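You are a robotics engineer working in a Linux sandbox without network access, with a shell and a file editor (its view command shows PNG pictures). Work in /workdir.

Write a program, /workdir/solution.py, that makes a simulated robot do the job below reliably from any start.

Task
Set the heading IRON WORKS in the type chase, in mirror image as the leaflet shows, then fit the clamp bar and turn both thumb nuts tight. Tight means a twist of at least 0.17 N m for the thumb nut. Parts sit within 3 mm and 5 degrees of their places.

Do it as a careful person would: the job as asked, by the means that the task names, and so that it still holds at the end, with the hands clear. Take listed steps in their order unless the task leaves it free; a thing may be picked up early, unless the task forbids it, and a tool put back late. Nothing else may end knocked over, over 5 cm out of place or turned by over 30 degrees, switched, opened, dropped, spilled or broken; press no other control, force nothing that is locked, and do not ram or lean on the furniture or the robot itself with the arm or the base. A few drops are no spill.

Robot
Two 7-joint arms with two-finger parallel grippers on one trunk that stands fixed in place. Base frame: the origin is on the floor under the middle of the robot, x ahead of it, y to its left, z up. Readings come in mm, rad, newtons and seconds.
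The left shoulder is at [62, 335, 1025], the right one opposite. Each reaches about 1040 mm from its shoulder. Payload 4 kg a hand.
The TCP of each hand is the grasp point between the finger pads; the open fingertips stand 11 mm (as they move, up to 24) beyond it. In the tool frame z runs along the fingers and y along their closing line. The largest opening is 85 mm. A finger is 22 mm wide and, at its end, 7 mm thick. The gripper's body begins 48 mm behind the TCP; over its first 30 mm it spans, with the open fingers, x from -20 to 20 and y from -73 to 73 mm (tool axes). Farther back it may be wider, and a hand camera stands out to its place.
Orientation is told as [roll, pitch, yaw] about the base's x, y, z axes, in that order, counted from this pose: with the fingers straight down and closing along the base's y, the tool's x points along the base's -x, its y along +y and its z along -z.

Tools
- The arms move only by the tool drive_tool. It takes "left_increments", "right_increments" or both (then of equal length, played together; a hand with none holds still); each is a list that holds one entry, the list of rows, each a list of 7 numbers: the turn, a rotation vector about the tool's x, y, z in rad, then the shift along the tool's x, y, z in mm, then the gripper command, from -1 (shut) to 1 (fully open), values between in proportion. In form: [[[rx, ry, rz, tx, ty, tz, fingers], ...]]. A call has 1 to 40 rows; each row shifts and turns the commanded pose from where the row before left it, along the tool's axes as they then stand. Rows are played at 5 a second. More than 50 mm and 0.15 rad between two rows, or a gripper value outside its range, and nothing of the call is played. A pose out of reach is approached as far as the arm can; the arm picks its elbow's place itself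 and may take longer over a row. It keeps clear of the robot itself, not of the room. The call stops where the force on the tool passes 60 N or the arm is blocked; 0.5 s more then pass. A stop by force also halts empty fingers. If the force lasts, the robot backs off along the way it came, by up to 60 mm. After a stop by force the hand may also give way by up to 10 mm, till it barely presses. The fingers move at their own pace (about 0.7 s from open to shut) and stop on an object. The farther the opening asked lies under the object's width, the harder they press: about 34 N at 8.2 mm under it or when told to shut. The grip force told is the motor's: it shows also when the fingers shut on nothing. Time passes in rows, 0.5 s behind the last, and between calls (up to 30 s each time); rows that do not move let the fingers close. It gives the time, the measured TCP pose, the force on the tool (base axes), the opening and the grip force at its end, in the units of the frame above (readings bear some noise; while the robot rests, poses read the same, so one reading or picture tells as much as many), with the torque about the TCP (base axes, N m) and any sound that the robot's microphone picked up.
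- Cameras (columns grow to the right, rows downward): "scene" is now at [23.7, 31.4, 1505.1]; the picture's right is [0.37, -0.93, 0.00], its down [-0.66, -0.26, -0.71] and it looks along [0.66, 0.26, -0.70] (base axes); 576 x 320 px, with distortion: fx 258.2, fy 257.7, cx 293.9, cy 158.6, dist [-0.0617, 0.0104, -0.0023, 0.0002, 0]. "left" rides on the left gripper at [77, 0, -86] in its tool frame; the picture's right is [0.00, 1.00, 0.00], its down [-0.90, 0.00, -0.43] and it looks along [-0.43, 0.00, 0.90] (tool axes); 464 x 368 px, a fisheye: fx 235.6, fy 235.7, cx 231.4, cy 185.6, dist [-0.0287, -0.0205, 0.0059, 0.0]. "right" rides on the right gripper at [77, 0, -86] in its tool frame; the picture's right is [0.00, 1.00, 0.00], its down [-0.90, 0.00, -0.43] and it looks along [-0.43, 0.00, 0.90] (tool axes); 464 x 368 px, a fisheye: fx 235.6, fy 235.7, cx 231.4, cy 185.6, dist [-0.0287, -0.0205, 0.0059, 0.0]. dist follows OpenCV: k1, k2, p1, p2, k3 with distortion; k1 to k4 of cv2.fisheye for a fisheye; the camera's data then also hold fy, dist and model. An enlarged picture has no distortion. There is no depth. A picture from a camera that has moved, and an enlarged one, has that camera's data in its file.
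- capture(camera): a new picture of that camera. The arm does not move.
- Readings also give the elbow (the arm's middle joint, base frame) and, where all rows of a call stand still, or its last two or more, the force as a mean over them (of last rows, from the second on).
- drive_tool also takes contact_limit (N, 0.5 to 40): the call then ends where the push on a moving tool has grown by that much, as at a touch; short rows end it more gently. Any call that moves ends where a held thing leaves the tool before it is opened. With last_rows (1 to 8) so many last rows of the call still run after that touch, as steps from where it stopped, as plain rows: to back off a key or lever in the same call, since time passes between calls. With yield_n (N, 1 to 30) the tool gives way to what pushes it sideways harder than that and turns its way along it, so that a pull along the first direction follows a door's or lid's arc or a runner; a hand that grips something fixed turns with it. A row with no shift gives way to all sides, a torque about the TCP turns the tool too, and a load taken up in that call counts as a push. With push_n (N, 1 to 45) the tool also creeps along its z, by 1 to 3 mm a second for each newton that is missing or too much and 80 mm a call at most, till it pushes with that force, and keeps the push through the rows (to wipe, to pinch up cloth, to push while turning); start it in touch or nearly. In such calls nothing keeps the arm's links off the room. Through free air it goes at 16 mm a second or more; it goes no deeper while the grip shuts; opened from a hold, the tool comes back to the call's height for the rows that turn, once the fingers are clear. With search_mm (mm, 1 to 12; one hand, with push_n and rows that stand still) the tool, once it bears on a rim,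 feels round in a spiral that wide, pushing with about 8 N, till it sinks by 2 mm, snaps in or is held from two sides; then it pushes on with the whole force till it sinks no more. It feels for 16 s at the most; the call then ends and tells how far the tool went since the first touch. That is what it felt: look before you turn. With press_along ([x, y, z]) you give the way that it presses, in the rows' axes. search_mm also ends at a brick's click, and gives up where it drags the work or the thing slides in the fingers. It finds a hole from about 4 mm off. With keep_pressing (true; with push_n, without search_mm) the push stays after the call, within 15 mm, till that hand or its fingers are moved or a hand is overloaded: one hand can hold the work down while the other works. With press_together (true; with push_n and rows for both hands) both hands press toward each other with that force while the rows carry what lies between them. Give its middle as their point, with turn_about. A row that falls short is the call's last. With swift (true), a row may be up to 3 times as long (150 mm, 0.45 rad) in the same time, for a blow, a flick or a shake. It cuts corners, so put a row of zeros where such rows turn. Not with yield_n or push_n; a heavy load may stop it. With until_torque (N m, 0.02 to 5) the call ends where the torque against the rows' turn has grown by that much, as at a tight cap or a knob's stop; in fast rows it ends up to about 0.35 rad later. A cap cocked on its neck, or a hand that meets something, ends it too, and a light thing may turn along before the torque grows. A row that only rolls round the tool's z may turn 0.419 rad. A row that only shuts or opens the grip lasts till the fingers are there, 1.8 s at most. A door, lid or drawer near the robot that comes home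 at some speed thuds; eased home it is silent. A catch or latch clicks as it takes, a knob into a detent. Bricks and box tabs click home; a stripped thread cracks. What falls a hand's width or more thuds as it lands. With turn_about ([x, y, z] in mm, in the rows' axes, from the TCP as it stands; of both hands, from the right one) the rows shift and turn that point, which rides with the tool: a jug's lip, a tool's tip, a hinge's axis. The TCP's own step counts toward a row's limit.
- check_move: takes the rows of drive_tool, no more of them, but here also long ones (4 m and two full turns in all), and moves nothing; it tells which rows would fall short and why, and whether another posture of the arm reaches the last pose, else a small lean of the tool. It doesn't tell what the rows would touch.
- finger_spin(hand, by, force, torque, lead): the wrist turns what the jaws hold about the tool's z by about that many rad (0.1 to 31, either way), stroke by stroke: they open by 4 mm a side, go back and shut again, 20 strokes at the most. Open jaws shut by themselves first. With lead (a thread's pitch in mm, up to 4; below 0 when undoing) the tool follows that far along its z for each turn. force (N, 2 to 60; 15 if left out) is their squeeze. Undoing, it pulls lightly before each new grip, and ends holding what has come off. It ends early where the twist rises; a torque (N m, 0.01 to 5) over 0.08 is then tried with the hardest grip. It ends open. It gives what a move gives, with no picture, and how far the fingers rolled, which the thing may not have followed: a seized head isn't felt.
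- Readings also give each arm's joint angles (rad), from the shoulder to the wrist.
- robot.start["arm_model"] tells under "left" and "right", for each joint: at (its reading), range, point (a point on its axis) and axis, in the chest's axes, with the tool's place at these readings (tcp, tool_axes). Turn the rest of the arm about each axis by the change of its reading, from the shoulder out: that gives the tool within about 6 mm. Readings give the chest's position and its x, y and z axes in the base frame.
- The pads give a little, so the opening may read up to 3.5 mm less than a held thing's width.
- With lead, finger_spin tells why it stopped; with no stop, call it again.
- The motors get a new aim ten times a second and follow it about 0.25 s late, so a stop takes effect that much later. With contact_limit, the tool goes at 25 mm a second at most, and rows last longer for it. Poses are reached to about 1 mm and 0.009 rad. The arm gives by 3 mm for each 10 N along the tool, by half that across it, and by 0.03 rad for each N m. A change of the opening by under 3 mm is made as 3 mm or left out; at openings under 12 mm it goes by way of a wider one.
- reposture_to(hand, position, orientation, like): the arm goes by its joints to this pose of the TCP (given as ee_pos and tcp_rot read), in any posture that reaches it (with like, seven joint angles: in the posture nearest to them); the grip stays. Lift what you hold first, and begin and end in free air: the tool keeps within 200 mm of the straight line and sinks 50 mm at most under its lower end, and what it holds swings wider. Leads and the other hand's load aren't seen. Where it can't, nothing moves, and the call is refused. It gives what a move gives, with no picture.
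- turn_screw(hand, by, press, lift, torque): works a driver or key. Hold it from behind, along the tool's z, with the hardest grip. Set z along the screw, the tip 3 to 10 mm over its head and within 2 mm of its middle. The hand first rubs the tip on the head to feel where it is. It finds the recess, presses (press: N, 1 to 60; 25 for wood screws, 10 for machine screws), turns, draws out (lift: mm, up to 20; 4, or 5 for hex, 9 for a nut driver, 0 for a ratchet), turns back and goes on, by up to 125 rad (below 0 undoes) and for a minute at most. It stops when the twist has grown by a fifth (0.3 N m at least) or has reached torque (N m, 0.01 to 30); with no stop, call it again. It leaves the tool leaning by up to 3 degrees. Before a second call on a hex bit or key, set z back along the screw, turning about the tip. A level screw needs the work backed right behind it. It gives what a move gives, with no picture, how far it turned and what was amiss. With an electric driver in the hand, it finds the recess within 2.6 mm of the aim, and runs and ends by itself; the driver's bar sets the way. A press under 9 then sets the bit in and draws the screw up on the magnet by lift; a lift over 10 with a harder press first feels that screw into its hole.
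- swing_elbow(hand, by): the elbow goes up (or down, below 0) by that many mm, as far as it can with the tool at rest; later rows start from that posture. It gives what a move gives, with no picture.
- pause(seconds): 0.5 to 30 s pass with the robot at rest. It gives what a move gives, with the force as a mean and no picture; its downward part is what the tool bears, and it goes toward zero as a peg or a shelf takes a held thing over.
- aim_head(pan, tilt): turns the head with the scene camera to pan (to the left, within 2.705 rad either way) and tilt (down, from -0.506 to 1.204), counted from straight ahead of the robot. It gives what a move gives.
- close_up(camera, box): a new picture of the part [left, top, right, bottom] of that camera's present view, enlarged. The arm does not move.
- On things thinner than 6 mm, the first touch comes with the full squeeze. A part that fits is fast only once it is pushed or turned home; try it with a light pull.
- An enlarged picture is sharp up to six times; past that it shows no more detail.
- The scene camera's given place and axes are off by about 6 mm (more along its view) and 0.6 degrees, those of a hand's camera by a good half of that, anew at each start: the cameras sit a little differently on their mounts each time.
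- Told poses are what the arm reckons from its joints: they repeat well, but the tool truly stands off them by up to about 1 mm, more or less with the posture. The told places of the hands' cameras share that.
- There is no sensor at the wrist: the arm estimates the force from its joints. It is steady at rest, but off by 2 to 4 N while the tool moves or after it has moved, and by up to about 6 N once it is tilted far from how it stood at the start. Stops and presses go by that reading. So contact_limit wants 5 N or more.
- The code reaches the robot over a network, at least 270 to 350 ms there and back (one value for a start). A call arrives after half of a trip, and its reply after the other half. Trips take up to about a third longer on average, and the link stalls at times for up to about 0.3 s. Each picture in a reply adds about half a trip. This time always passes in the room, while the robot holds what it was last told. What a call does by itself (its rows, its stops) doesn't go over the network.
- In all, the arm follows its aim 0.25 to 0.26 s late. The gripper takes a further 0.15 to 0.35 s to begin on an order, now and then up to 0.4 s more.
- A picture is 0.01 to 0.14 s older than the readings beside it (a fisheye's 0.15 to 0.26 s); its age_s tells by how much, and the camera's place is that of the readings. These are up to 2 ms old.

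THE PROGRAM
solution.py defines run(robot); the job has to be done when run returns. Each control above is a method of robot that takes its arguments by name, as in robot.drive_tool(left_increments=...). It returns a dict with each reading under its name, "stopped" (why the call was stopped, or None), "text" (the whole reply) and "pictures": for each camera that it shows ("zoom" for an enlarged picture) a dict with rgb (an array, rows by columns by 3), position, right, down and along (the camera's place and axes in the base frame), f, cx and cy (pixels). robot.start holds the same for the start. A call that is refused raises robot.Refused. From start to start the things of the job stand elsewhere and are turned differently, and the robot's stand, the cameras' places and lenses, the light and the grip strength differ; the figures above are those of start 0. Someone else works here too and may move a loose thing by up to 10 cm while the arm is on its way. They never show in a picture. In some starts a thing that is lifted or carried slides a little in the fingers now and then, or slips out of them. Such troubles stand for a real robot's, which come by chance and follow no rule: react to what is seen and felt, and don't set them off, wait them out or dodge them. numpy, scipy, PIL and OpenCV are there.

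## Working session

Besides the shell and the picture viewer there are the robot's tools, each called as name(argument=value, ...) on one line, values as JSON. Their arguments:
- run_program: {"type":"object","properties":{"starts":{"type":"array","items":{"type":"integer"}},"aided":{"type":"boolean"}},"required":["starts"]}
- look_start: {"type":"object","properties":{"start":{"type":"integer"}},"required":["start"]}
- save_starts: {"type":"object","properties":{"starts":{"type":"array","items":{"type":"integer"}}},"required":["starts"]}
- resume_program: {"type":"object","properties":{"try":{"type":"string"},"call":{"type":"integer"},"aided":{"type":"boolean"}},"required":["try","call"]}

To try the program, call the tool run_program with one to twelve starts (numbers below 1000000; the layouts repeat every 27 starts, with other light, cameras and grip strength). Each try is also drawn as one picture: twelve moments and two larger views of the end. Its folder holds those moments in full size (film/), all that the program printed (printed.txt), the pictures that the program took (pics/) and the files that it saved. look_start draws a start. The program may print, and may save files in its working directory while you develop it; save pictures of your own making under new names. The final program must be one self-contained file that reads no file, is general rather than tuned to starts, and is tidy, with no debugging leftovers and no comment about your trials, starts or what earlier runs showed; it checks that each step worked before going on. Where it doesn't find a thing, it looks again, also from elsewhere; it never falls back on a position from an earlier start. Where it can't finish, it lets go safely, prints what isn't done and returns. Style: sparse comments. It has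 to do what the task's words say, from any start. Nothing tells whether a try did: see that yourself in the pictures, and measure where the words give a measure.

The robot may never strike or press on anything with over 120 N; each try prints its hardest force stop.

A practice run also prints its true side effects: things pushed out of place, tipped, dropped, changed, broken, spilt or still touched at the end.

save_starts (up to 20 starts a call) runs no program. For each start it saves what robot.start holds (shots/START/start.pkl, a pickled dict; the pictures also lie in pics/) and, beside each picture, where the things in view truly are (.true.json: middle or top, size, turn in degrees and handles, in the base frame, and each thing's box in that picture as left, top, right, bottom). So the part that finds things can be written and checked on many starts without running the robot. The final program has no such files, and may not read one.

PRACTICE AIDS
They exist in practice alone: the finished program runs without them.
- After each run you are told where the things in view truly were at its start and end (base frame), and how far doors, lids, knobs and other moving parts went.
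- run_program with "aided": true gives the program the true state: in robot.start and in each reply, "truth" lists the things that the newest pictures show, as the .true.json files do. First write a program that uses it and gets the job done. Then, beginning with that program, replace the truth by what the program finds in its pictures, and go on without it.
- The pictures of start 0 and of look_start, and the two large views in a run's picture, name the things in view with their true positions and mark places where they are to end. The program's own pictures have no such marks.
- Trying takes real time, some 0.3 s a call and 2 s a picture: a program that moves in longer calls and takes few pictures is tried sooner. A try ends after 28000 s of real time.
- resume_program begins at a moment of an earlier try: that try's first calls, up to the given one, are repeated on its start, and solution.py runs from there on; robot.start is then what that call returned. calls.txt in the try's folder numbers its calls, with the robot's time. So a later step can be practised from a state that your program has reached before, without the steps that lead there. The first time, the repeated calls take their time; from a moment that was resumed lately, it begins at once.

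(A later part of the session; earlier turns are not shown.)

```bash
cd /workdir && grep -n "finger_spin" runs/044_start213/calls.txt; sed -n 325,385p runs/044_start213/calls.txt | cut -c1-200; ls runs/044_start213/pics | tail -70 | head -40; grep -n "def spin" -A32 src/c_arm.py; grep -n "TWISTS" src/*.py
```

```text
283:283 604.2 s finger_spin
285:285 671.6 s finger_spin
287:287 750.0 s finger_spin
289:289 780.2 s finger_spin
325 891.4 s close_up
326 897.1 s drive_tool
327 897.4 s close_up
328 901.9 s drive_tool
329 902.2 s close_up
330 909.5 s drive_tool
331 909.8 s close_up
332 924.6 s drive_tool
333 924.9 s close_up
334 930.3 s drive_tool
335 930.5 s close_up
336 936.0 s drive_tool
337 936.3 s close_up
338 941.8 s drive_tool
339 942.0 s close_up
340 946.6 s drive_tool
341 946.9 s close_up
342 954.0 s drive_tool
343 954.3 s close_up
344 972.3 s drive_tool
345 972.6 s close_up
346 973.9 s drive_tool
347 976.1 s drive_tool
348 977.8 s drive_tool
349 979.3 s drive_tool
350 980.3 s drive_tool
351 984.9 s drive_tool
352 985.2 s close_up
353 990.7 s drive_tool
354 991.0 s close_up
355 996.3 s drive_tool
356 996.6 s close_up
357 1001.1 s drive_tool
358 1001.4 s close_up
359 1008.8 s drive_tool
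360 1009.1 s close_up
361 1026.9 s drive_tool
362 1027.2 s close_up
363 1028.6 s drive_tool
364 1030.8 s drive_tool
365 1032.4 s drive_tool
366 1034.1 s drive_tool
367 1035.2 s drive_tool
368 1038.0 s drive_tool
369 1038.3 s close_up
370 1043.8 s drive_tool
371 1044.1 s close_up
372 1049.6 s drive_tool
373 1049.8 s close_up
374 1054.4 s drive_tool
375 1054.7 s close_up
376 1062.1 s drive_tool
377 1062.4 s close_up
378 1081.1 s drive_tool
379 1081.4 s close_up
380 1086.4 s drive_tool
381 1086.7 s close_up
382 1092.2 s drive_tool
383 1092.5 s close_up
384 1097.2 s drive_tool
385 1097.5 s close_up
472_zoom.json
472_zoom.png
474_zoom.json
474_zoom.png
476_zoom.json
476_zoom.png
484_zoom.json
484_zoom.png
486_zoom.json
486_zoom.png
488_zoom.json
488_zoom.png
490_zoom.json
490_zoom.png
492_zoom.json
492_zoom.png
494_zoom.json
494_zoom.png
496_zoom.json
496_zoom.png
498_zoom.json
498_zoom.png
500_zoom.json
500_zoom.png
503_zoom.json
503_zoom.png
505_zoom.json
505_zoom.png
507_zoom.json
507_zoom.png
514_zoom.json
514_zoom.png
516_zoom.json
516_zoom.png
518_zoom.json
518_zoom.png
520_zoom.json
520_zoom.png
522_zoom.json
522_zoom.png
132:    def spin(self, torque):
133-        """Turns what the fingers span down its thread; returns the twist at which that ended, if any."""
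134-        stopped = self.read(self.robot.finger_spin(hand=self.side, by=25, force=20, torque=torque, lead=PITCH)) or ""
135-        self.aim, self.gap = self.pose, self.opening
136-        told = re.search(r"([\d.]+) N m", stopped)
137-        return torque if "torque asked" in stopped else float(told[1]) if told else 0.0
138-
139-    def look(self, points):
140-        """An enlarged picture that shows these points."""
141-        q = apply(inv(self.pose @ MOUNT), points)
142-        radius = norm(q[:, :2], axis=1) + 1e-6
143-        angle = np.minimum(np.arctan2(radius, q[:, 2]), 0.8)
144-        angle *= np.polyval([*self.optics["dist"][::-1], 1], angle ** 2)
145-        uv = q[:, :2] * (angle / radius * self.optics["f"])[:, None] + [self.optics["cx"], self.optics["cy"]]
146-        box = np.clip([uv.min(0), uv.max(0) + 1], 0, np.array(self.optics["rgb"].shape[1::-1]) - 1)
147-        view = View(self.robot.close_up(camera=self.side, box=[int(v) for v in box.ravel()])["pictures"]["zoom"], self)
148-        offset = view.hand[:3, 3] - self.told[:3, 3]
149-        self.aim, self.offset = shifted(self.aim, offset - self.offset), offset
150-        return view
151-
152-    def look_round(self, point, angle):
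153-        """An enlarged picture that spans this angle to each side of a point."""
154-        camera = self.pose @ MOUNT
155-        reach = np.tan(angle) * norm(point - camera[:3, 3])
156-        return self.look([point + s * reach * camera[:3, k] for k in (0, 1) for s in (1, -1)])
157-
158-    def viewpoint(self, point, distance, twist=0.0, lean=0.0):
159-        """A pose with the camera aimed at a point, leaning toward the shoulder as far as the reach needs."""
160-        bearing = self.bearing(point)
161-        upright = flat(yaw=bearing + PI + twist)
162-        upright[:3, 3] = -apply(upright @ MOUNT, (0, 0, distance))
163-        poses = [frame(point, a * np.array([np.sin(bearing), -np.cos(bearing), 0])) @ upright
164-                 for a in np.arange(lean, 1.0, 0.03)]
src/d_job.py:24:TWISTS = (0.3,) * 6 + (0.25, 0.22, 0.2, 0.2)
src/f_job.py:357:        for torque in TWISTS:
src/f_job.py:358:            stops += arm.spin(torque) >= TWISTS[-1]
```

View /workdir/runs/044_start213/film.png

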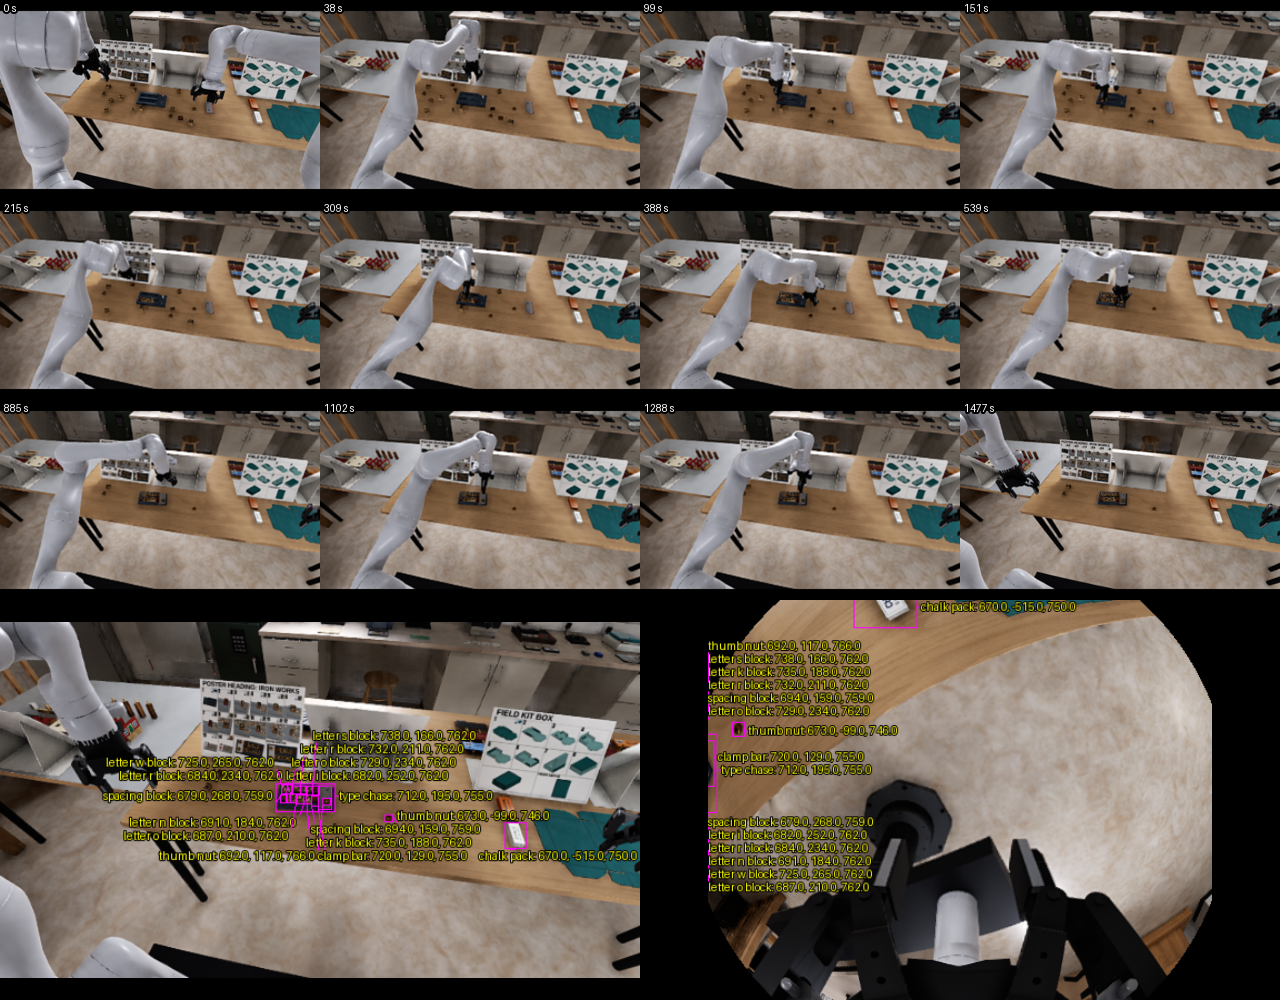

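```bash
cd /workdir && sed -n 272,300p runs/044_start213/calls.txt | cut -c1-200; for s in 212 214 215 216 217 218 219 220 221 222 223; do echo "== $s"; grep -B1 "finger_spin" runs/044_start$s/calls.txt | grep -v '^--' | awk '{ if ($4=="finger_spin") printf "%.0f ", $2-p; p=$2 } END {print ""}'; done; cat dev/x5.py; cat dev/dbg.py
```

```text
272 527.9 s drive_tool
273 528.2 s close_up
274 529.8 s drive_tool
275 532.0 s drive_tool
276 533.5 s drive_tool
277 533.7 s close_up
278 536.6 s drive_tool
279 536.9 s close_up
280 537.5 s close_up
281 539.0 s drive_tool
282 541.4 s drive_tool
283 604.2 s finger_spin
284 609.8 s drive_tool
285 671.6 s finger_spin
286 677.5 s drive_tool
287 750.0 s finger_spin
288 756.4 s drive_tool
289 780.2 s finger_spin
290 781.2 s drive_tool
291 783.4 s drive_tool
292 783.7 s close_up
293 789.1 s drive_tool
294 789.5 s close_up
295 795.3 s drive_tool
296 795.6 s close_up
297 800.0 s drive_tool
298 800.2 s close_up
299 807.4 s drive_tool
300 807.7 s close_up
== 212
62 62 40 12 62 62 40 39 
== 214
62 62 52 13 62 62 42 13 
== 215
63 62 46 41 62 62 42 62 
== 216
62 63 44 72 60 61 13 62 63 47 65 
== 217
61 63 70 76 69 69 67 73 78 42 62 63 42 47 
== 218
62 63 41 13 62 63 39 12 
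== 219
65 63 42 35 62 62 39 70 
== 220
61 62 41 12 62 63 40 12 
== 221
62 63 41 12 63 63 39 56 
== 222
62 62 79 47 34 62 63 75 54 
== 223
62 63 42 12 62 62 54 12 
np.set_printoptions(precision=2, suppress=True, linewidth=220)
def show(r): print(' | '.join(l for l in r['text'].split('\n') if l.startswith(('left_ee','left_ft_f','left_open','stop','fingers','strokes','the left'))))
def truth(r):
    for t in r.get('truth',[]):
        if 'nut' in str(t.get('name')): print('   ',t['centre'],t['yaw'],t['tilt'])
_rd=Arm.read
def _r(self,reply): self.last=reply; return _rd(self,reply)
Arm.read=_r
def run(robot):
    st=dict(robot.start); st['pictures']=dict(left=None,right=None)
    class R:
        start=st; Refused=robot.Refused
        def __getattr__(s,n): return getattr(robot,n)
    arm=Arm(R(),'left')
    def pic(): r=robot.close_up(camera='left',box=[170,170,290,300]); truth(r); return r
    arm.gap=36; yaw=2.8; arm.drive(flat(689,109,850,yaw)); arm.aim=arm.pose
    arm.move(flat(620,100,850,yaw))
    for _ in range(3):
        r=robot.capture(camera='left'); c=min((t['centre'] for t in r['truth'] if 'nut' in t['name']),key=lambda c:c[0])
        h=flat(c[0]+1.2,c[1],742.5+fingertip(24),yaw)
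        arm.move(raised(h,60)); arm.move(raised(h,24)); print(c)
    arm.move(raised(h,20)); pic(); arm.drive(h,contact_limit=8); show(arm.last); arm.fingers(14); show(arm.last)
    if arm.opening<20: return
    s=flat(679.6,120.3,760+2.5+fingertip(24),yaw)
    arm.move(raised(h,60),raised(s,40)); pic(); arm.move(raised(s,14)); pic()
    arm.drive(raised(s,5),contact_limit=6,step=2.0); show(arm.last); pic()
    arm.drive(raised(s,0),contact_limit=6,step=2.0); show(arm.last); pic()
    for i in range(3):
        arm.spin(.3); show(arm.last); pic()
        arm.move(flat(*s[:2,3],766+fingertip(24),yaw))
import pickle, sys, time, traceback
np.set_printoptions(precision=2, suppress=True, linewidth=220)
LOG=[]; OUT=open('trace.txt','w')
def tr(*a): print(*a,file=OUT,flush=True)
def kind_of(n): return {'type chase':'chase','spacing block':'spacer','clamp bar':'bar','thumb nut':'nut'}.get(n, n[7].upper() if n.startswith('letter') else None)
class Spy:
    def __init__(s,r): s.r=r; s.start=r.start; s.Refused=r.Refused; s.n=0; s.job=None
    def __getattr__(s,n):
        def f(**k):
            r=getattr(s.r,n)(**k); s.n+=1
            fr=sys._getframe(1); st=[]
            while fr:
                if fr.f_code.co_name not in ('play','drive','move','look','look_round','run','attempt','fit','w','<module>','_run','bear','<genexpr>','<lambda>') and fr.f_code.co_filename==sys._getframe(0).f_code.co_filename: st.append(fr.f_code.co_name)
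                fr=fr.f_back
            tag='<'.join(st[:4]); j=s.job
            if n=='close_up':
                a=j.left if k['camera']=='left' else j.right; p=dict(r['pictures']['zoom']); p['rgb']=cv2.imencode('.png',p['rgb'])[1]
                LOG.append(dict(n=s.n,tag=tag,pic=p,truth=r.get('truth'),opening=a.opening,side=a.side,lens=a.lens.copy(),chase=j.chase,level=j.level,done=[STEPS.index(q) for q in j.done],held=j.held and (j.held.kind,j.grasp.grip.copy()),loose=[(p.kind,p.pose,p.score) for p in j.loose],lost=[(p.kind,p.pose) for p in j.lost]))
                tr(s.n,'pic',len(LOG)-1,tag)
            elif n not in ('check_move','capture'):
                h='left' if 'left_increments' in k or k.get('hand')=='left' else 'right'
                snd=[l for l in r['text'].split('\n') if 'sound' in l.lower() or 'heard' in l.lower()]
                tr(s.n,tag,h[0],'t',r['clock'],r[h+'_ee_pos'],'F',r[h+'_ft_force'],'op',r[h+'_opening'],'q7',round(r[h+'_joint angles'][6],1),(r['stopped'] or '')[:70],*snd,*[f'{q}={r[q]}' for q in ('fingers rolled','strokes') if q in r])
            return r
        return f
def _wrap(name,after):
    old=getattr(Job,name)
    def w(self,*a,**k):
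        r=old(self,*a,**k); after(self,r,*a,**k); return r
    setattr(Job,name,w)
def _pp(p): return (p.kind,*[round(float(v),1) for v in p.centre],'up',*[round(float(v),2) for v in p.pose[2,:3]],'yaw',round(float(np.degrees(yaw_of(p.pose)))),'q',round(float(p.score),2))
_wrap('survey',lambda j,r:tr('SURVEY level',round(j.level,2),'lens',j.left.lens,[(p.kind,*map(int,p.pose[:2,3]),round(float(p.score),2)) for p in j.loose]))
_wrap('measure',lambda j,r,s,v,*a:tr('MEASURE',s.name,a,r and (j.offset(s,r),round(float(wrap(yaw_of(inv(j.chase@s.place)@r.pose),r.shape.period))*100,1),'q',round(float(r.score),2))))
_wrap('pose_in_hand',lambda j,r,*a,**k:tr('HOLD',j.held.kind,(r[0]@j.grasp.grip)[:3,3],rotation_vector(r[0]@j.grasp.grip)*100,'q',round(r[1],2)))
_wrap('track_chase',lambda j,r,*a:tr('CHASE',r,j.chase[:3,3],round(np.degrees(yaw_of(j.chase)),1)))
_wrap('locate',lambda j,r,*a:tr('LOCATE',a[0],r and _pp(j.loose[-1])))
_wrap('lose',lambda j,r,p:tr('LOSE',_pp(p)))
_wrap('recheck',lambda j,r,p,g:tr('RECHECK',r,_pp(p),g.arm.side,g.spare))
_wrap('seek',lambda j,r,k,*a:tr('SEEK',[_pp(p) for p in j.loose if p.kind==k]))
_print=print
def print(*a,**k):
    _print(*a,**k)
    if 'file' not in k: _print('PRINT',*a,file=OUT,flush=True)
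_run=run; _init=Job.__init__
def _i(self,robot): _init(self,robot); robot.job=self
Job.__init__=_i
def run(robot):
    t=time.time(); c=time.process_time()
    try: _run(Spy(robot))
    finally: pickle.dump(LOG,open('log.pkl','wb')); tr('real',round(time.time()-t),'cpu',round(time.process_time()-c))
```

```bash
cd /workdir && cat src/c_arm.py
```

```text
# ---------------------------------------------------------------- the arms

SHOULDERS = dict(left=np.array([62.0, 335, 1025]), right=np.array([62.0, -335, 1025]))
UPPER_ARM, FOREARM, WRIST, STRETCH = 421.0, 314.0, 309.5, 722.0
USUAL_POSTURE = [-0.45, 0.16, 0.0, 1.64, 0.0, 1.34, 0.0]


class Trouble(Exception):
    """Something went wrong that another try may mend."""


class DeadEnd(Exception):
    """Something went wrong for good."""


def split(pose):
    """A hand's pose as its heading and its lean about its own level axes."""
    yaw = np.arctan2(pose[1, 0] - pose[0, 1], pose[0, 0] + pose[1, 1])
    return yaw, rotation_vector(flat(yaw=-yaw) @ pose)


def joined(position, yaw, lean=(0, 0, 0)):
    return flat(*position, yaw) @ frame(turn=lean)


def along(start, end, pose):
    """The pose on the straight way from start to end that is nearest to a pose."""
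    way = end[:3, 3] - start[:3, 3]
    return shifted(end, way * (way @ (pose[:3, 3] - end[:3, 3])) / (way @ way + 1e-9))


class Arm:
    """One arm. Its poses are those of the hand frame, as the hand's camera tells them."""

    def __init__(self, robot, side):
        self.robot, self.side, self.shoulder = robot, side, SHOULDERS[side]
        self.optics = robot.start["pictures"][side]
        self.lens, self.offset = np.zeros(6), np.zeros(3)
        self.read(robot.start)
        self.aim, self.gap = self.pose, min(self.opening, OPEN)
        self.strained = min(self.joints[[1, 5]]) < 0 or max(abs(self.joints[[0, 2, 4]])) > PI / 2

    def read(self, reply):
        roll, pitch, yaw = reply[self.side + "_tcp_rot"]
        self.told = (flat(*reply[self.side + "_ee_pos"], yaw) @ frame(turn=(0, pitch, 0)) @ frame(turn=(roll, 0, 0)))
        self.opening = reply[self.side + "_opening"]
        self.joints = np.array(reply[self.side + "_joint angles"])
        return reply["stopped"]

    @property
    def pose(self):
        return shifted(self.told, self.offset)

    def wrist(self, pose):
        return apply(pose, (0, 0, WRIST)) - self.shoulder

    def bearing(self, point):
        return np.arctan2(point[1] - self.shoulder[1], point[0] - self.shoulder[0])

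    def twist(self, pose):
        """About how far the last joint stands from the middle of its range."""
        return wrap(split(pose)[0] - self.bearing(pose[:3, 3]) + PI)

    def slack(self, pose):
        """Positive where the arm reaches a pose with some room in every joint."""
        wrist = self.wrist(pose)
        distance = norm(wrist)
        cosine = (FOREARM ** 2 + distance ** 2 - UPPER_ARM ** 2) / (2 * FOREARM * distance)
        dip = np.arccos(np.clip(cosine, -1, 1)) - np.arcsin(wrist[2] / distance)
        bend = np.arctan2(pose[2, 2], -pose[:2, 2] @ wrist[:2] / norm(wrist[:2])) - dip
        return min(STRETCH - distance, 100 * (bend - 0.35), 100 * (PI - 0.45 - abs(self.twist(pose))))

    def drawn_in(self, pose):
        wrist = self.wrist(pose)
        level = np.sqrt((STRETCH + 5) ** 2 - wrist[2] ** 2)
        return shifted(pose, -wrist * [1, 1, 0] * max(0, 1 - level / norm(wrist[:2])))

    def path(self, targets, step, turn):
        """The poses on the way through the targets, turning the way that the last joint has room for."""
        poses = [self.aim]
        roll = self.joints[6] * (-1 if self.side == "left" else 1)
        twist = roll + wrap(self.twist(self.aim) - roll)
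        for target in targets:
            (yaw, lean), (_, end_lean) = split(poses[-1]), split(target)
            start, way = poses[-1][:3, 3], target[:3, 3] - poses[-1][:3, 3]
            swing = self.twist(target) - twist + self.bearing(target[:3, 3]) - self.bearing(start)
            twist = self.twist(target)
            n = int(max(norm(way) / step, (abs(swing) + norm(end_lean - lean)) / turn)) + 1
            poses += [self.drawn_in(joined(start + t * way, yaw + t * swing, lean + t * (end_lean - lean)))
                      for t in np.arange(1, n) / n] + [target]
        return poses

    def drive(self, *targets, step=36.0, turn=0.14, settle=2, **options):
        """Returns why the arm stopped short, or None."""
        changes = [inv(a) @ b for a, b in itertools.pairwise(self.path(targets, step, turn))] + [np.eye(4)] * settle
        rows = [[*rotation_vector(c) * TOOL_AXES, *c[:3, 3] * TOOL_AXES, 2 * self.gap / OPEN - 1] for c in changes]
        for i in range(0, len(rows), 40):
            increments = {self.side + "_increments": [np.array(rows[i:i + 40]).tolist()]}
            stopped = self.read(self.robot.drive_tool(**increments, **options))
            if stopped:
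                on_line = targets and "row's line" in stopped
                self.aim = along(self.aim, targets[0], self.pose) if on_line else self.pose
                return stopped
        self.aim = targets[-1] if targets else self.aim

    def arrived(self):
        """After a move through free air: evens out the aim with the reading, and tells whether they agree."""
        miss = inv(self.aim) @ self.pose
        shift, turn = miss[:3, 3], rotation_vector(miss)
        self.aim = self.aim @ frame(0.25 * shift, 0.25 * turn) if norm(shift) < 3 and norm(turn) < 0.03 else self.pose
        there = norm(shift) < 8 and norm(turn) < 0.08
        self.strained |= not there
        return there

    def move(self, *targets, **options):
        """A move through free air, which has to arrive."""
        stopped = self.drive(*targets, **options)
        if stopped or not self.arrived():
            raise Trouble(f"the {self.side} arm did not get where it was sent ({stopped or 'out of reach'})")

    def unwind(self, pose):
        """Goes by the joints to an upright pose, in the usual posture."""
        self.strained = False
        self.read(self.robot.reposture_to(hand=self.side, position=(pose[:3, 3] - self.offset).tolist(),
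                                          orientation=[0.0, 0.0, float(yaw_of(pose))], like=USUAL_POSTURE))
        self.aim = self.pose

    def fingers(self, gap):
        self.gap = float(np.clip(gap, 0, OPEN))
        self.drive(settle=1)

    def spin(self, torque):
        """Turns what the fingers span down its thread; returns the twist at which that ended, if any."""
        stopped = self.read(self.robot.finger_spin(hand=self.side, by=25, force=20, torque=torque, lead=PITCH)) or ""
        self.aim, self.gap = self.pose, self.opening
        told = re.search(r"([\d.]+) N m", stopped)
        return torque if "torque asked" in stopped else float(told[1]) if told else 0.0

    def look(self, points):
        """An enlarged picture that shows these points."""
        q = apply(inv(self.pose @ MOUNT), points)
        radius = norm(q[:, :2], axis=1) + 1e-6
        angle = np.minimum(np.arctan2(radius, q[:, 2]), 0.8)
        angle *= np.polyval([*self.optics["dist"][::-1], 1], angle ** 2)
        uv = q[:, :2] * (angle / radius * self.optics["f"])[:, None] + [self.optics["cx"], self.optics["cy"]]
        box = np.clip([uv.min(0), uv.max(0) + 1], 0, np.array(self.optics["rgb"].shape[1::-1]) - 1)
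        view = View(self.robot.close_up(camera=self.side, box=[int(v) for v in box.ravel()])["pictures"]["zoom"], self)
        offset = view.hand[:3, 3] - self.told[:3, 3]
        self.aim, self.offset = shifted(self.aim, offset - self.offset), offset
        return view

    def look_round(self, point, angle):
        """An enlarged picture that spans this angle to each side of a point."""
        camera = self.pose @ MOUNT
        reach = np.tan(angle) * norm(point - camera[:3, 3])
        return self.look([point + s * reach * camera[:3, k] for k in (0, 1) for s in (1, -1)])

    def viewpoint(self, point, distance, twist=0.0, lean=0.0):
        """A pose with the camera aimed at a point, leaning toward the shoulder as far as the reach needs."""
        bearing = self.bearing(point)
        upright = flat(yaw=bearing + PI + twist)
        upright[:3, 3] = -apply(upright @ MOUNT, (0, 0, distance))
        poses = [frame(point, a * np.array([np.sin(bearing), -np.cos(bearing), 0])) @ upright
                 for a in np.arange(lean, 1.0, 0.03)]
        return next((p for p in poses if norm(self.wrist(p)) < STRETCH - 15), self.drawn_in(poses[-1]))
```

```bash
cd /workdir && cat src/d_job.py
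```

```text
# ---------------------------------------------------------------- the steps

class Step:
    def __init__(self, kind, place, name):
        self.kind, self.place, self.name = kind, place, name


def leaflet_lines():
    lines = []
    for number, (y, kinds) in enumerate(LINES, 1):
        widths = [SHAPES[kind].size[0] for kind in kinds]
        lines.append([Step(kind, flat(WALL - end + width / 2, y, FLOOR), f"{kind} in line {number}")
                      for kind, width, end in zip(kinds, widths, np.cumsum(widths))])
    return lines


TYPE_LINES = leaflet_lines()
BAR = Step("bar", flat(STUD_X - HOLE_X, 0, FLOOR), "clamp bar")
NUTS = [Step("nut", flat(STUD_X, s * STUD_Y, FLOOR + 10), f"thumb nut {n}") for n, s in ((1, 1), (2, -1))]
STEPS = [*TYPE_LINES[0], *TYPE_LINES[1], BAR, *NUTS]
NEEDED = {step.kind for step in STEPS}
WORKSPACE = [np.array([690.0, y, 740.0]) for y in (620, 420, 220, 20, -180)]
CARRY, HOVER = 45.0, 60.0
TWISTS = (0.3,) * 6 + (0.25, 0.22, 0.2, 0.2)


def chase_with(steps):
    """The shape of the chase with the parts of these steps in it."""
    forme = Shape(SHAPES["chase"].size)
    forme.samples, forme.solids = SHAPES["chase"].samples, list(SHAPES["chase"].solids)
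    for step in steps:
        shape, at = SHAPES[step.kind], step.place[:3, 3]
        samples = shape.samples[::2] + np.pad(at, (0, 11))
        samples[:, 13] *= 0.6
        forme.samples = np.vstack([forme.samples, samples])
        forme.solids += [(at + low, at + high) for low, high in shape.solids]
    return forme


# ---------------------------------------------------------------- looking about

class Scene:
    """What is known of the things on the table, and the ways to look at them."""

    def __init__(self, robot):
        self.robot = robot
        self.left, self.right = Arm(robot, "left"), Arm(robot, "right")
        self.level = WORKSPACE[0][2]
        self.active = self.chase = self.table = self.firm_ground = self.held = self.on_thread = None
        self.loose, self.done = [], set()
        self.setbacks = self.vain_searches = 0

    @property
    def todo(self):
        return [step for step in STEPS if step not in self.done]

    def lacks(self, kind):
        return sum(part.kind == kind for part in self.loose) < sum(step.kind == kind for step in self.todo)

    def fitted(self, but=None):
        steps = (self.done | {self.on_thread}) - {but}
        return [(self.chase @ step.place, bounds(step.kind)) for step in STEPS if step in steps]

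    def chase_boxes(self):
        return [(self.chase, box) for box in SHAPES["chase"].solids]

    def obstacles(self, but=None):
        return [part.solid for part in self.loose if part is not but] + self.chase_boxes() + self.fitted()

    def spot(self, pose, height=0.0):
        return np.array([*pose[:2, 3], self.level + height])

    def on_table(self, part):
        return part.upright and abs(part.pose[2, 3] - self.level) < 3

    def on_chase(self, part):
        return not box_distance(apply(inv(self.chase), part.centre) * [1, 1, 0], SHAPES["chase"].box) > 4

    def use(self, arm):
        if self.active is not arm:
            self.park(self.right if arm is self.left else self.left)
            self.active = arm
        if arm.strained and not self.held:
            self.park(arm)
        if arm is self.right and not arm.lens.any():
            arm.lens = lens_by_pads([self.look_at_pads(arm, gap) for gap in (40, OPEN)])

    def rise(self, arm, height=CARRY + 5):
        lift = self.level + height - apply(arm.aim, hand_points(round(arm.opening)))[:, 2].min()
        if lift > 0:
            arm.move(arm.drawn_in(raised(arm.aim, lift + 3)), settle=0)

    def room(self, hand, opening=OPEN):
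        return self.table.room_at(apply(hand, hand_points(round(opening)))).min() if self.table else np.inf

    def clear_way(self, arm, *targets):
        """The targets, with a detour if the hand would swing into what stands at the back of the table."""
        def least_room(way):
            return min(self.room(pose, arm.gap) for pose in arm.path(way, 40, 0.3))

        start, *rest = targets
        ways = [[start, shifted(start, -back * EX), *[shifted(pose, -back * EX) for pose in rest], rest[-1]]
                for back in (40, 80, 120)]
        enough = min(3, self.room(start, arm.gap), self.room(rest[-1], arm.gap)) - 1
        return next((way for way in [targets] + ways if least_room(way) > enough), ways[-1])

    def go(self, arm, pose, gap=OPEN):
        self.use(arm)
        self.rise(arm)
        if not self.held:
            arm.gap = gap
        arm.move(*self.clear_way(arm, arm.aim, arm.drawn_in(pose))[1:])

    def park(self, arm):
        self.rise(arm)
        point = arm.shoulder + [330, 0.5 * arm.shoulder[1], 35]
        up = arm.drawn_in(raised(arm.aim, np.clip(point[2] - arm.aim[2, 3], 0, 100)))
        rest = flat(*point, arm.bearing(point) + PI)
        if arm.drive(*self.clear_way(arm, up, rest)):
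            raise Trouble(f"the {arm.side} arm met something on its way back")
        if not arm.arrived() or arm.strained:
            arm.unwind(rest)

    def face(self, point, distance, twist=0.0, lean=0.0, gap=OPEN):
        """Aims the left hand's camera at a point; after a setback, from a slightly different side."""
        pose = self.left.viewpoint(point, distance, twist + 0.2 * np.sin(2.4 * self.setbacks), lean)
        self.go(self.left, shifted(pose, EX * min(0, self.room(pose) - 10)), gap)

    def look_at_pads(self, arm, gap):
        arm.fingers(gap)
        half = arm.opening / 2 + 14
        return arm.look(apply(arm.pose, corners(((-11, -half, -32), (11, half, 32)))))

    def look_from_sides(self, point, angle):
        for twist, lean in ((0.0, 0.0), (2.0, 0.0), (-2.0, 0.0)):
            self.face(point, 230, twist, lean)
            yield self.left.look_round(point, angle)

    def sweep(self, turn):
        twist, shift = ((0.0, (0, 0, 0)), (0.7, (-50, 60, 0)), (-0.7, (30, -60, 0)))[turn % 3]
        for point in WORKSPACE:
            point = np.array([*point[:2], self.level]) + shift
            self.face(point, 400, twist, 0.44)
            yield self.left.look_round(point, 0.53)

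    def aim_of(self, view):
        eye, axis = view.camera[:3, 3], view.camera[:3, 2]
        return flat(*(eye + axis * (self.level - eye[2]) / axis[2]))

    def survey(self):
        views = list(self.sweep(self.setbacks))
        self.level = table_level(views, WORKSPACE)
        found = [part for view in views for part in find(view, "chase", self.aim_of(view), 250, spread=UNKNOWN_HEIGHT)]
        if not found or not self.learn_camera(max(found, key=lambda part: part.score).pose):
            raise Trouble("the chase was not found")
        self.table = Table(views, flat(*WORKSPACE[2][:2], self.level), self.chase)
        for view in views:
            self.note(view, self.aim_of(view), 270)
        spots = [part.centre for part in self.loose] + list(apply(self.chase, corners(bounds("chase"))))
        self.firm_ground = cv2.convexHull(np.float32(spots)[:, :2].copy())
        for step in STEPS:
            if self.lacks(step.kind):
                self.seek(step.kind)

    def learn_camera(self, chase):
        arm, pads, views = self.left, [], []
        for twist, distance, gap in ((2.0, 230, OPEN), (0.0, 290, 40), (-2.0, 230, OPEN)):
            self.face(apply(chase, (0, 0, 15)), distance, twist, gap=gap)
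            views.append(arm.look(apply(chase, 1.15 * corners(bounds("chase")))))
            if twist >= 0:
                pads.append(self.look_at_pads(arm, gap))
        fits = [calibrate(pads, views, flat(*chase[:3, 3], yaw_of(chase) + turn)) for turn in (0, PI)]
        quality, arm.lens, self.chase = max(fits, key=lambda fit: fit[0])
        self.level = self.chase[2, 3]
        return quality > 0.62

    def note(self, view, around, radius):
        """Updates the parts that stand on the table from a picture, and returns those seen in it."""
        cover = [(self.chase, SHAPES["chase"].box)] + self.fitted()
        cover += [part.solid for part in self.loose if not self.on_table(part)]
        seen = distinct([part for sort in ("letter", "spacer", "nut", "bar")
                         for part in find(view, sort, around, radius, cover, self.table) if part.score > 0.55])
        for part in seen:
            part.pose = flat(*self.spot(part.pose), yaw_of(part.pose))
        moved = [old for old in self.loose for part in seen if part.kind == old.kind and part.score > 0.7
                 and overlap(part, old) and apart(part.pose, old.pose) > 6]
        self.loose = distinct([old for old in self.loose if old not in moved] + seen)
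        return seen

    def track_chase(self, views, cover=()):
        """Updates the chase's pose from pictures; tells whether it is still about where it was."""
        forme = chase_with([step for step in STEPS if step in self.done])
        cover = [part.solid for part in self.loose if apart(part.pose, self.chase) < 170] + list(cover)
        spread = (5, 5, 0.12, 0.02, 0.02, 10)
        near = refine(views, forme, self.chase, spread, cover, REACHES[2:])
        shifts = np.arange(-9, 10) * 0.8
        grid = guesses(shifts, shifts, yaw=shifts[3:-3])
        far = refine(views, forme, self.chase, spread, cover, (1, 1, 0.7, 0.6), grid=grid)
        pose, quality = far if far[1] > near[1] + 0.03 else near
        if quality > 0.45:
            self.chase = flat(*pose[:2, 3], np.clip(pose[2, 3], self.level - 1, self.level + 1), yaw_of(pose))
        return quality > 0.45

    def find_chase(self):
        point = self.spot(self.chase)
        for twist in (0.0, 1.2, -1.2):
            self.face(point, 380, twist, 0.44)
            view = self.left.look_round(point, 0.55)
            for part in find(view, "chase", flat(*point), 170):
                before = self.chase
                self.chase = flat(*part.pose[:3, 3], yaw_of(before) + wrap(yaw_of(part.pose) - yaw_of(before), PI))
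                if self.track_chase([view]):
                    return self.note(view, flat(*point), 250)
                self.chase = before
        raise Trouble("the chase is not to be seen")

    def seek(self, kind, near=None):
        """Looks for a part: round where it was, standing or fallen, wider each time; else all over the table."""
        if near is not None:
            for twist in (0.0, 1.3):
                self.face(self.spot(near), 300, twist, 0.44)
                self.note(self.left.look_round(self.spot(near), 0.52), flat(*self.spot(near)), 190)
                if not self.lacks(kind):
                    return self.make_sure(kind, near)
            ring = 1 + self.vain_searches % 4
            ways = [apply(flat(yaw=turn), 105 * ring * EX) for turn in np.arange(6 * ring) * PI / (3 * ring)]
            for place in [near] + [shifted(near, way) for way in ways]:
                if (place is near or self.table.margin(place[:3, 3])) and self.locate(kind, place, 75):
                    return
        for view in self.sweep(self.setbacks + 1):
            self.note(view, self.aim_of(view), 270)
            for offset in (0 * EX, 140 * EX, -140 * EX, 140 * EY, -140 * EY):
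                tile = shifted(self.aim_of(view), offset)
                self.note(self.left.look_round(tile[:3, 3], 0.35), tile, 105)
            if not self.lacks(kind):
                return
        self.vain_searches += 1
        raise Trouble(f"a {kind} is missing")

    def make_sure(self, kind, near):
        """In a single picture, a fallen part can pass for a standing one."""
        for part in sorted((p for p in self.loose if p.kind == kind), key=lambda p: apart(p.pose, near))[:1]:
            if part.score < 0.78 and self.on_table(part):
                self.loose.remove(part)
                if not self.locate(kind, part.pose, 35):
                    self.loose.append(part)

    def locate(self, kind, near, radius):
        """Looks from three sides for a part that may lie in any pose; tells whether it was found."""
        point = self.spot(near)
        views = list(self.look_from_sides(point + 15 * EZ, np.arctan((radius + 35) / 230)))
        if apart(near, self.chase) < 170 and not self.track_chase(views):
            self.find_chase()
        solids = [part.solid for part in self.loose if part.score > 0.7 or part.kind == kind]
        solids = [solid for solid in solids + self.chase_boxes() + self.fitted() if apart(solid[0], near) < 240]
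        for part in find_fallen(views, kind, point, radius, solids)[:1]:
            if part.score > (0.5 if kind in GLYPHS else 0.45):
                if kind in ("spacer", "nut"):
                    part.pose = max(swapped(part, 1), key=lambda pose: pose[2, 2])
                if tilt_of(part.pose) < 0.12 and abs(part.pose[2, 3] - self.level) < 4:
                    part.pose = flat(*self.spot(part.pose), yaw_of(part.pose))
                self.loose = [other for other in self.loose if not overlap(other, part)] + [part]
                return True
        return False

    def recheck(self, part, grasp):
        """Looks at a part from just above its grasp; tells whether it is still there."""
        arm = grasp.arm
        self.go(arm, raised(part.pose @ grasp.grip, HOVER), grasp.width + grasp.spare)
        view = arm.look_round(part.centre, 0.5)
        self.loose.remove(part)
        if not self.on_table(part):
            pose, quality = refine([view], part.shape, part.pose, (2, 2, 0.1, 0.1, 0.1, 0.1), self.obstacles(),
                                   middle=flat(*part.centre))
            if quality > 0.25:
                part.pose = pose
                self.loose.append(part)
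            return quality > 0.25
        for other in self.note(view, part.pose, 65):
            if other.kind == part.kind and apart(other.pose, part.pose) < 20 and other in self.loose:
                turn = wrap(yaw_of(other.pose) - yaw_of(part.pose), part.shape.period)
                part.pose, part.score = flat(*other.pose[:3, 3], yaw_of(part.pose) + turn), other.score
                self.loose[self.loose.index(other)] = part
                return True
        return False

    def measure(self, step, views, slid=8.0):
        """The part at a step's place, if it is there. A block may have slid away from the end wall by so much."""
        place = self.chase @ step.place
        cover = self.chase_boxes() + self.fitted(step) * (slid < 10)
        if step.kind == "nut":
            spread, starts = (0.1, 0.1, 6, 0.1, 0.1, 0.1), guesses(z=range(0, 12, 2))
        elif step.kind == "bar":
            spread, starts = (1, 1, 0.1, 0.1, 0.1, 1), guesses()
        else:
            xs = np.arange(2, -slid, -2)
            if step.kind in GLYPHS:
                xs = max(xs, key=lambda x: sum(ink_levels(view, step.kind, place @ flat(x))[1] for view in views))
                xs = (xs - 1, xs, xs + 1)
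            spread, starts = (slid, 1, 0.1, 0.1, 0.1, 2), guesses(xs)
        part = Part(step.kind, *refine(views, SHAPES[step.kind], place, spread, cover, starts=starts))
        return part if part.score > 0.38 else None

    def offset(self, step, part):
        return (inv(self.chase @ step.place) @ part.pose)[:3, 3]
```

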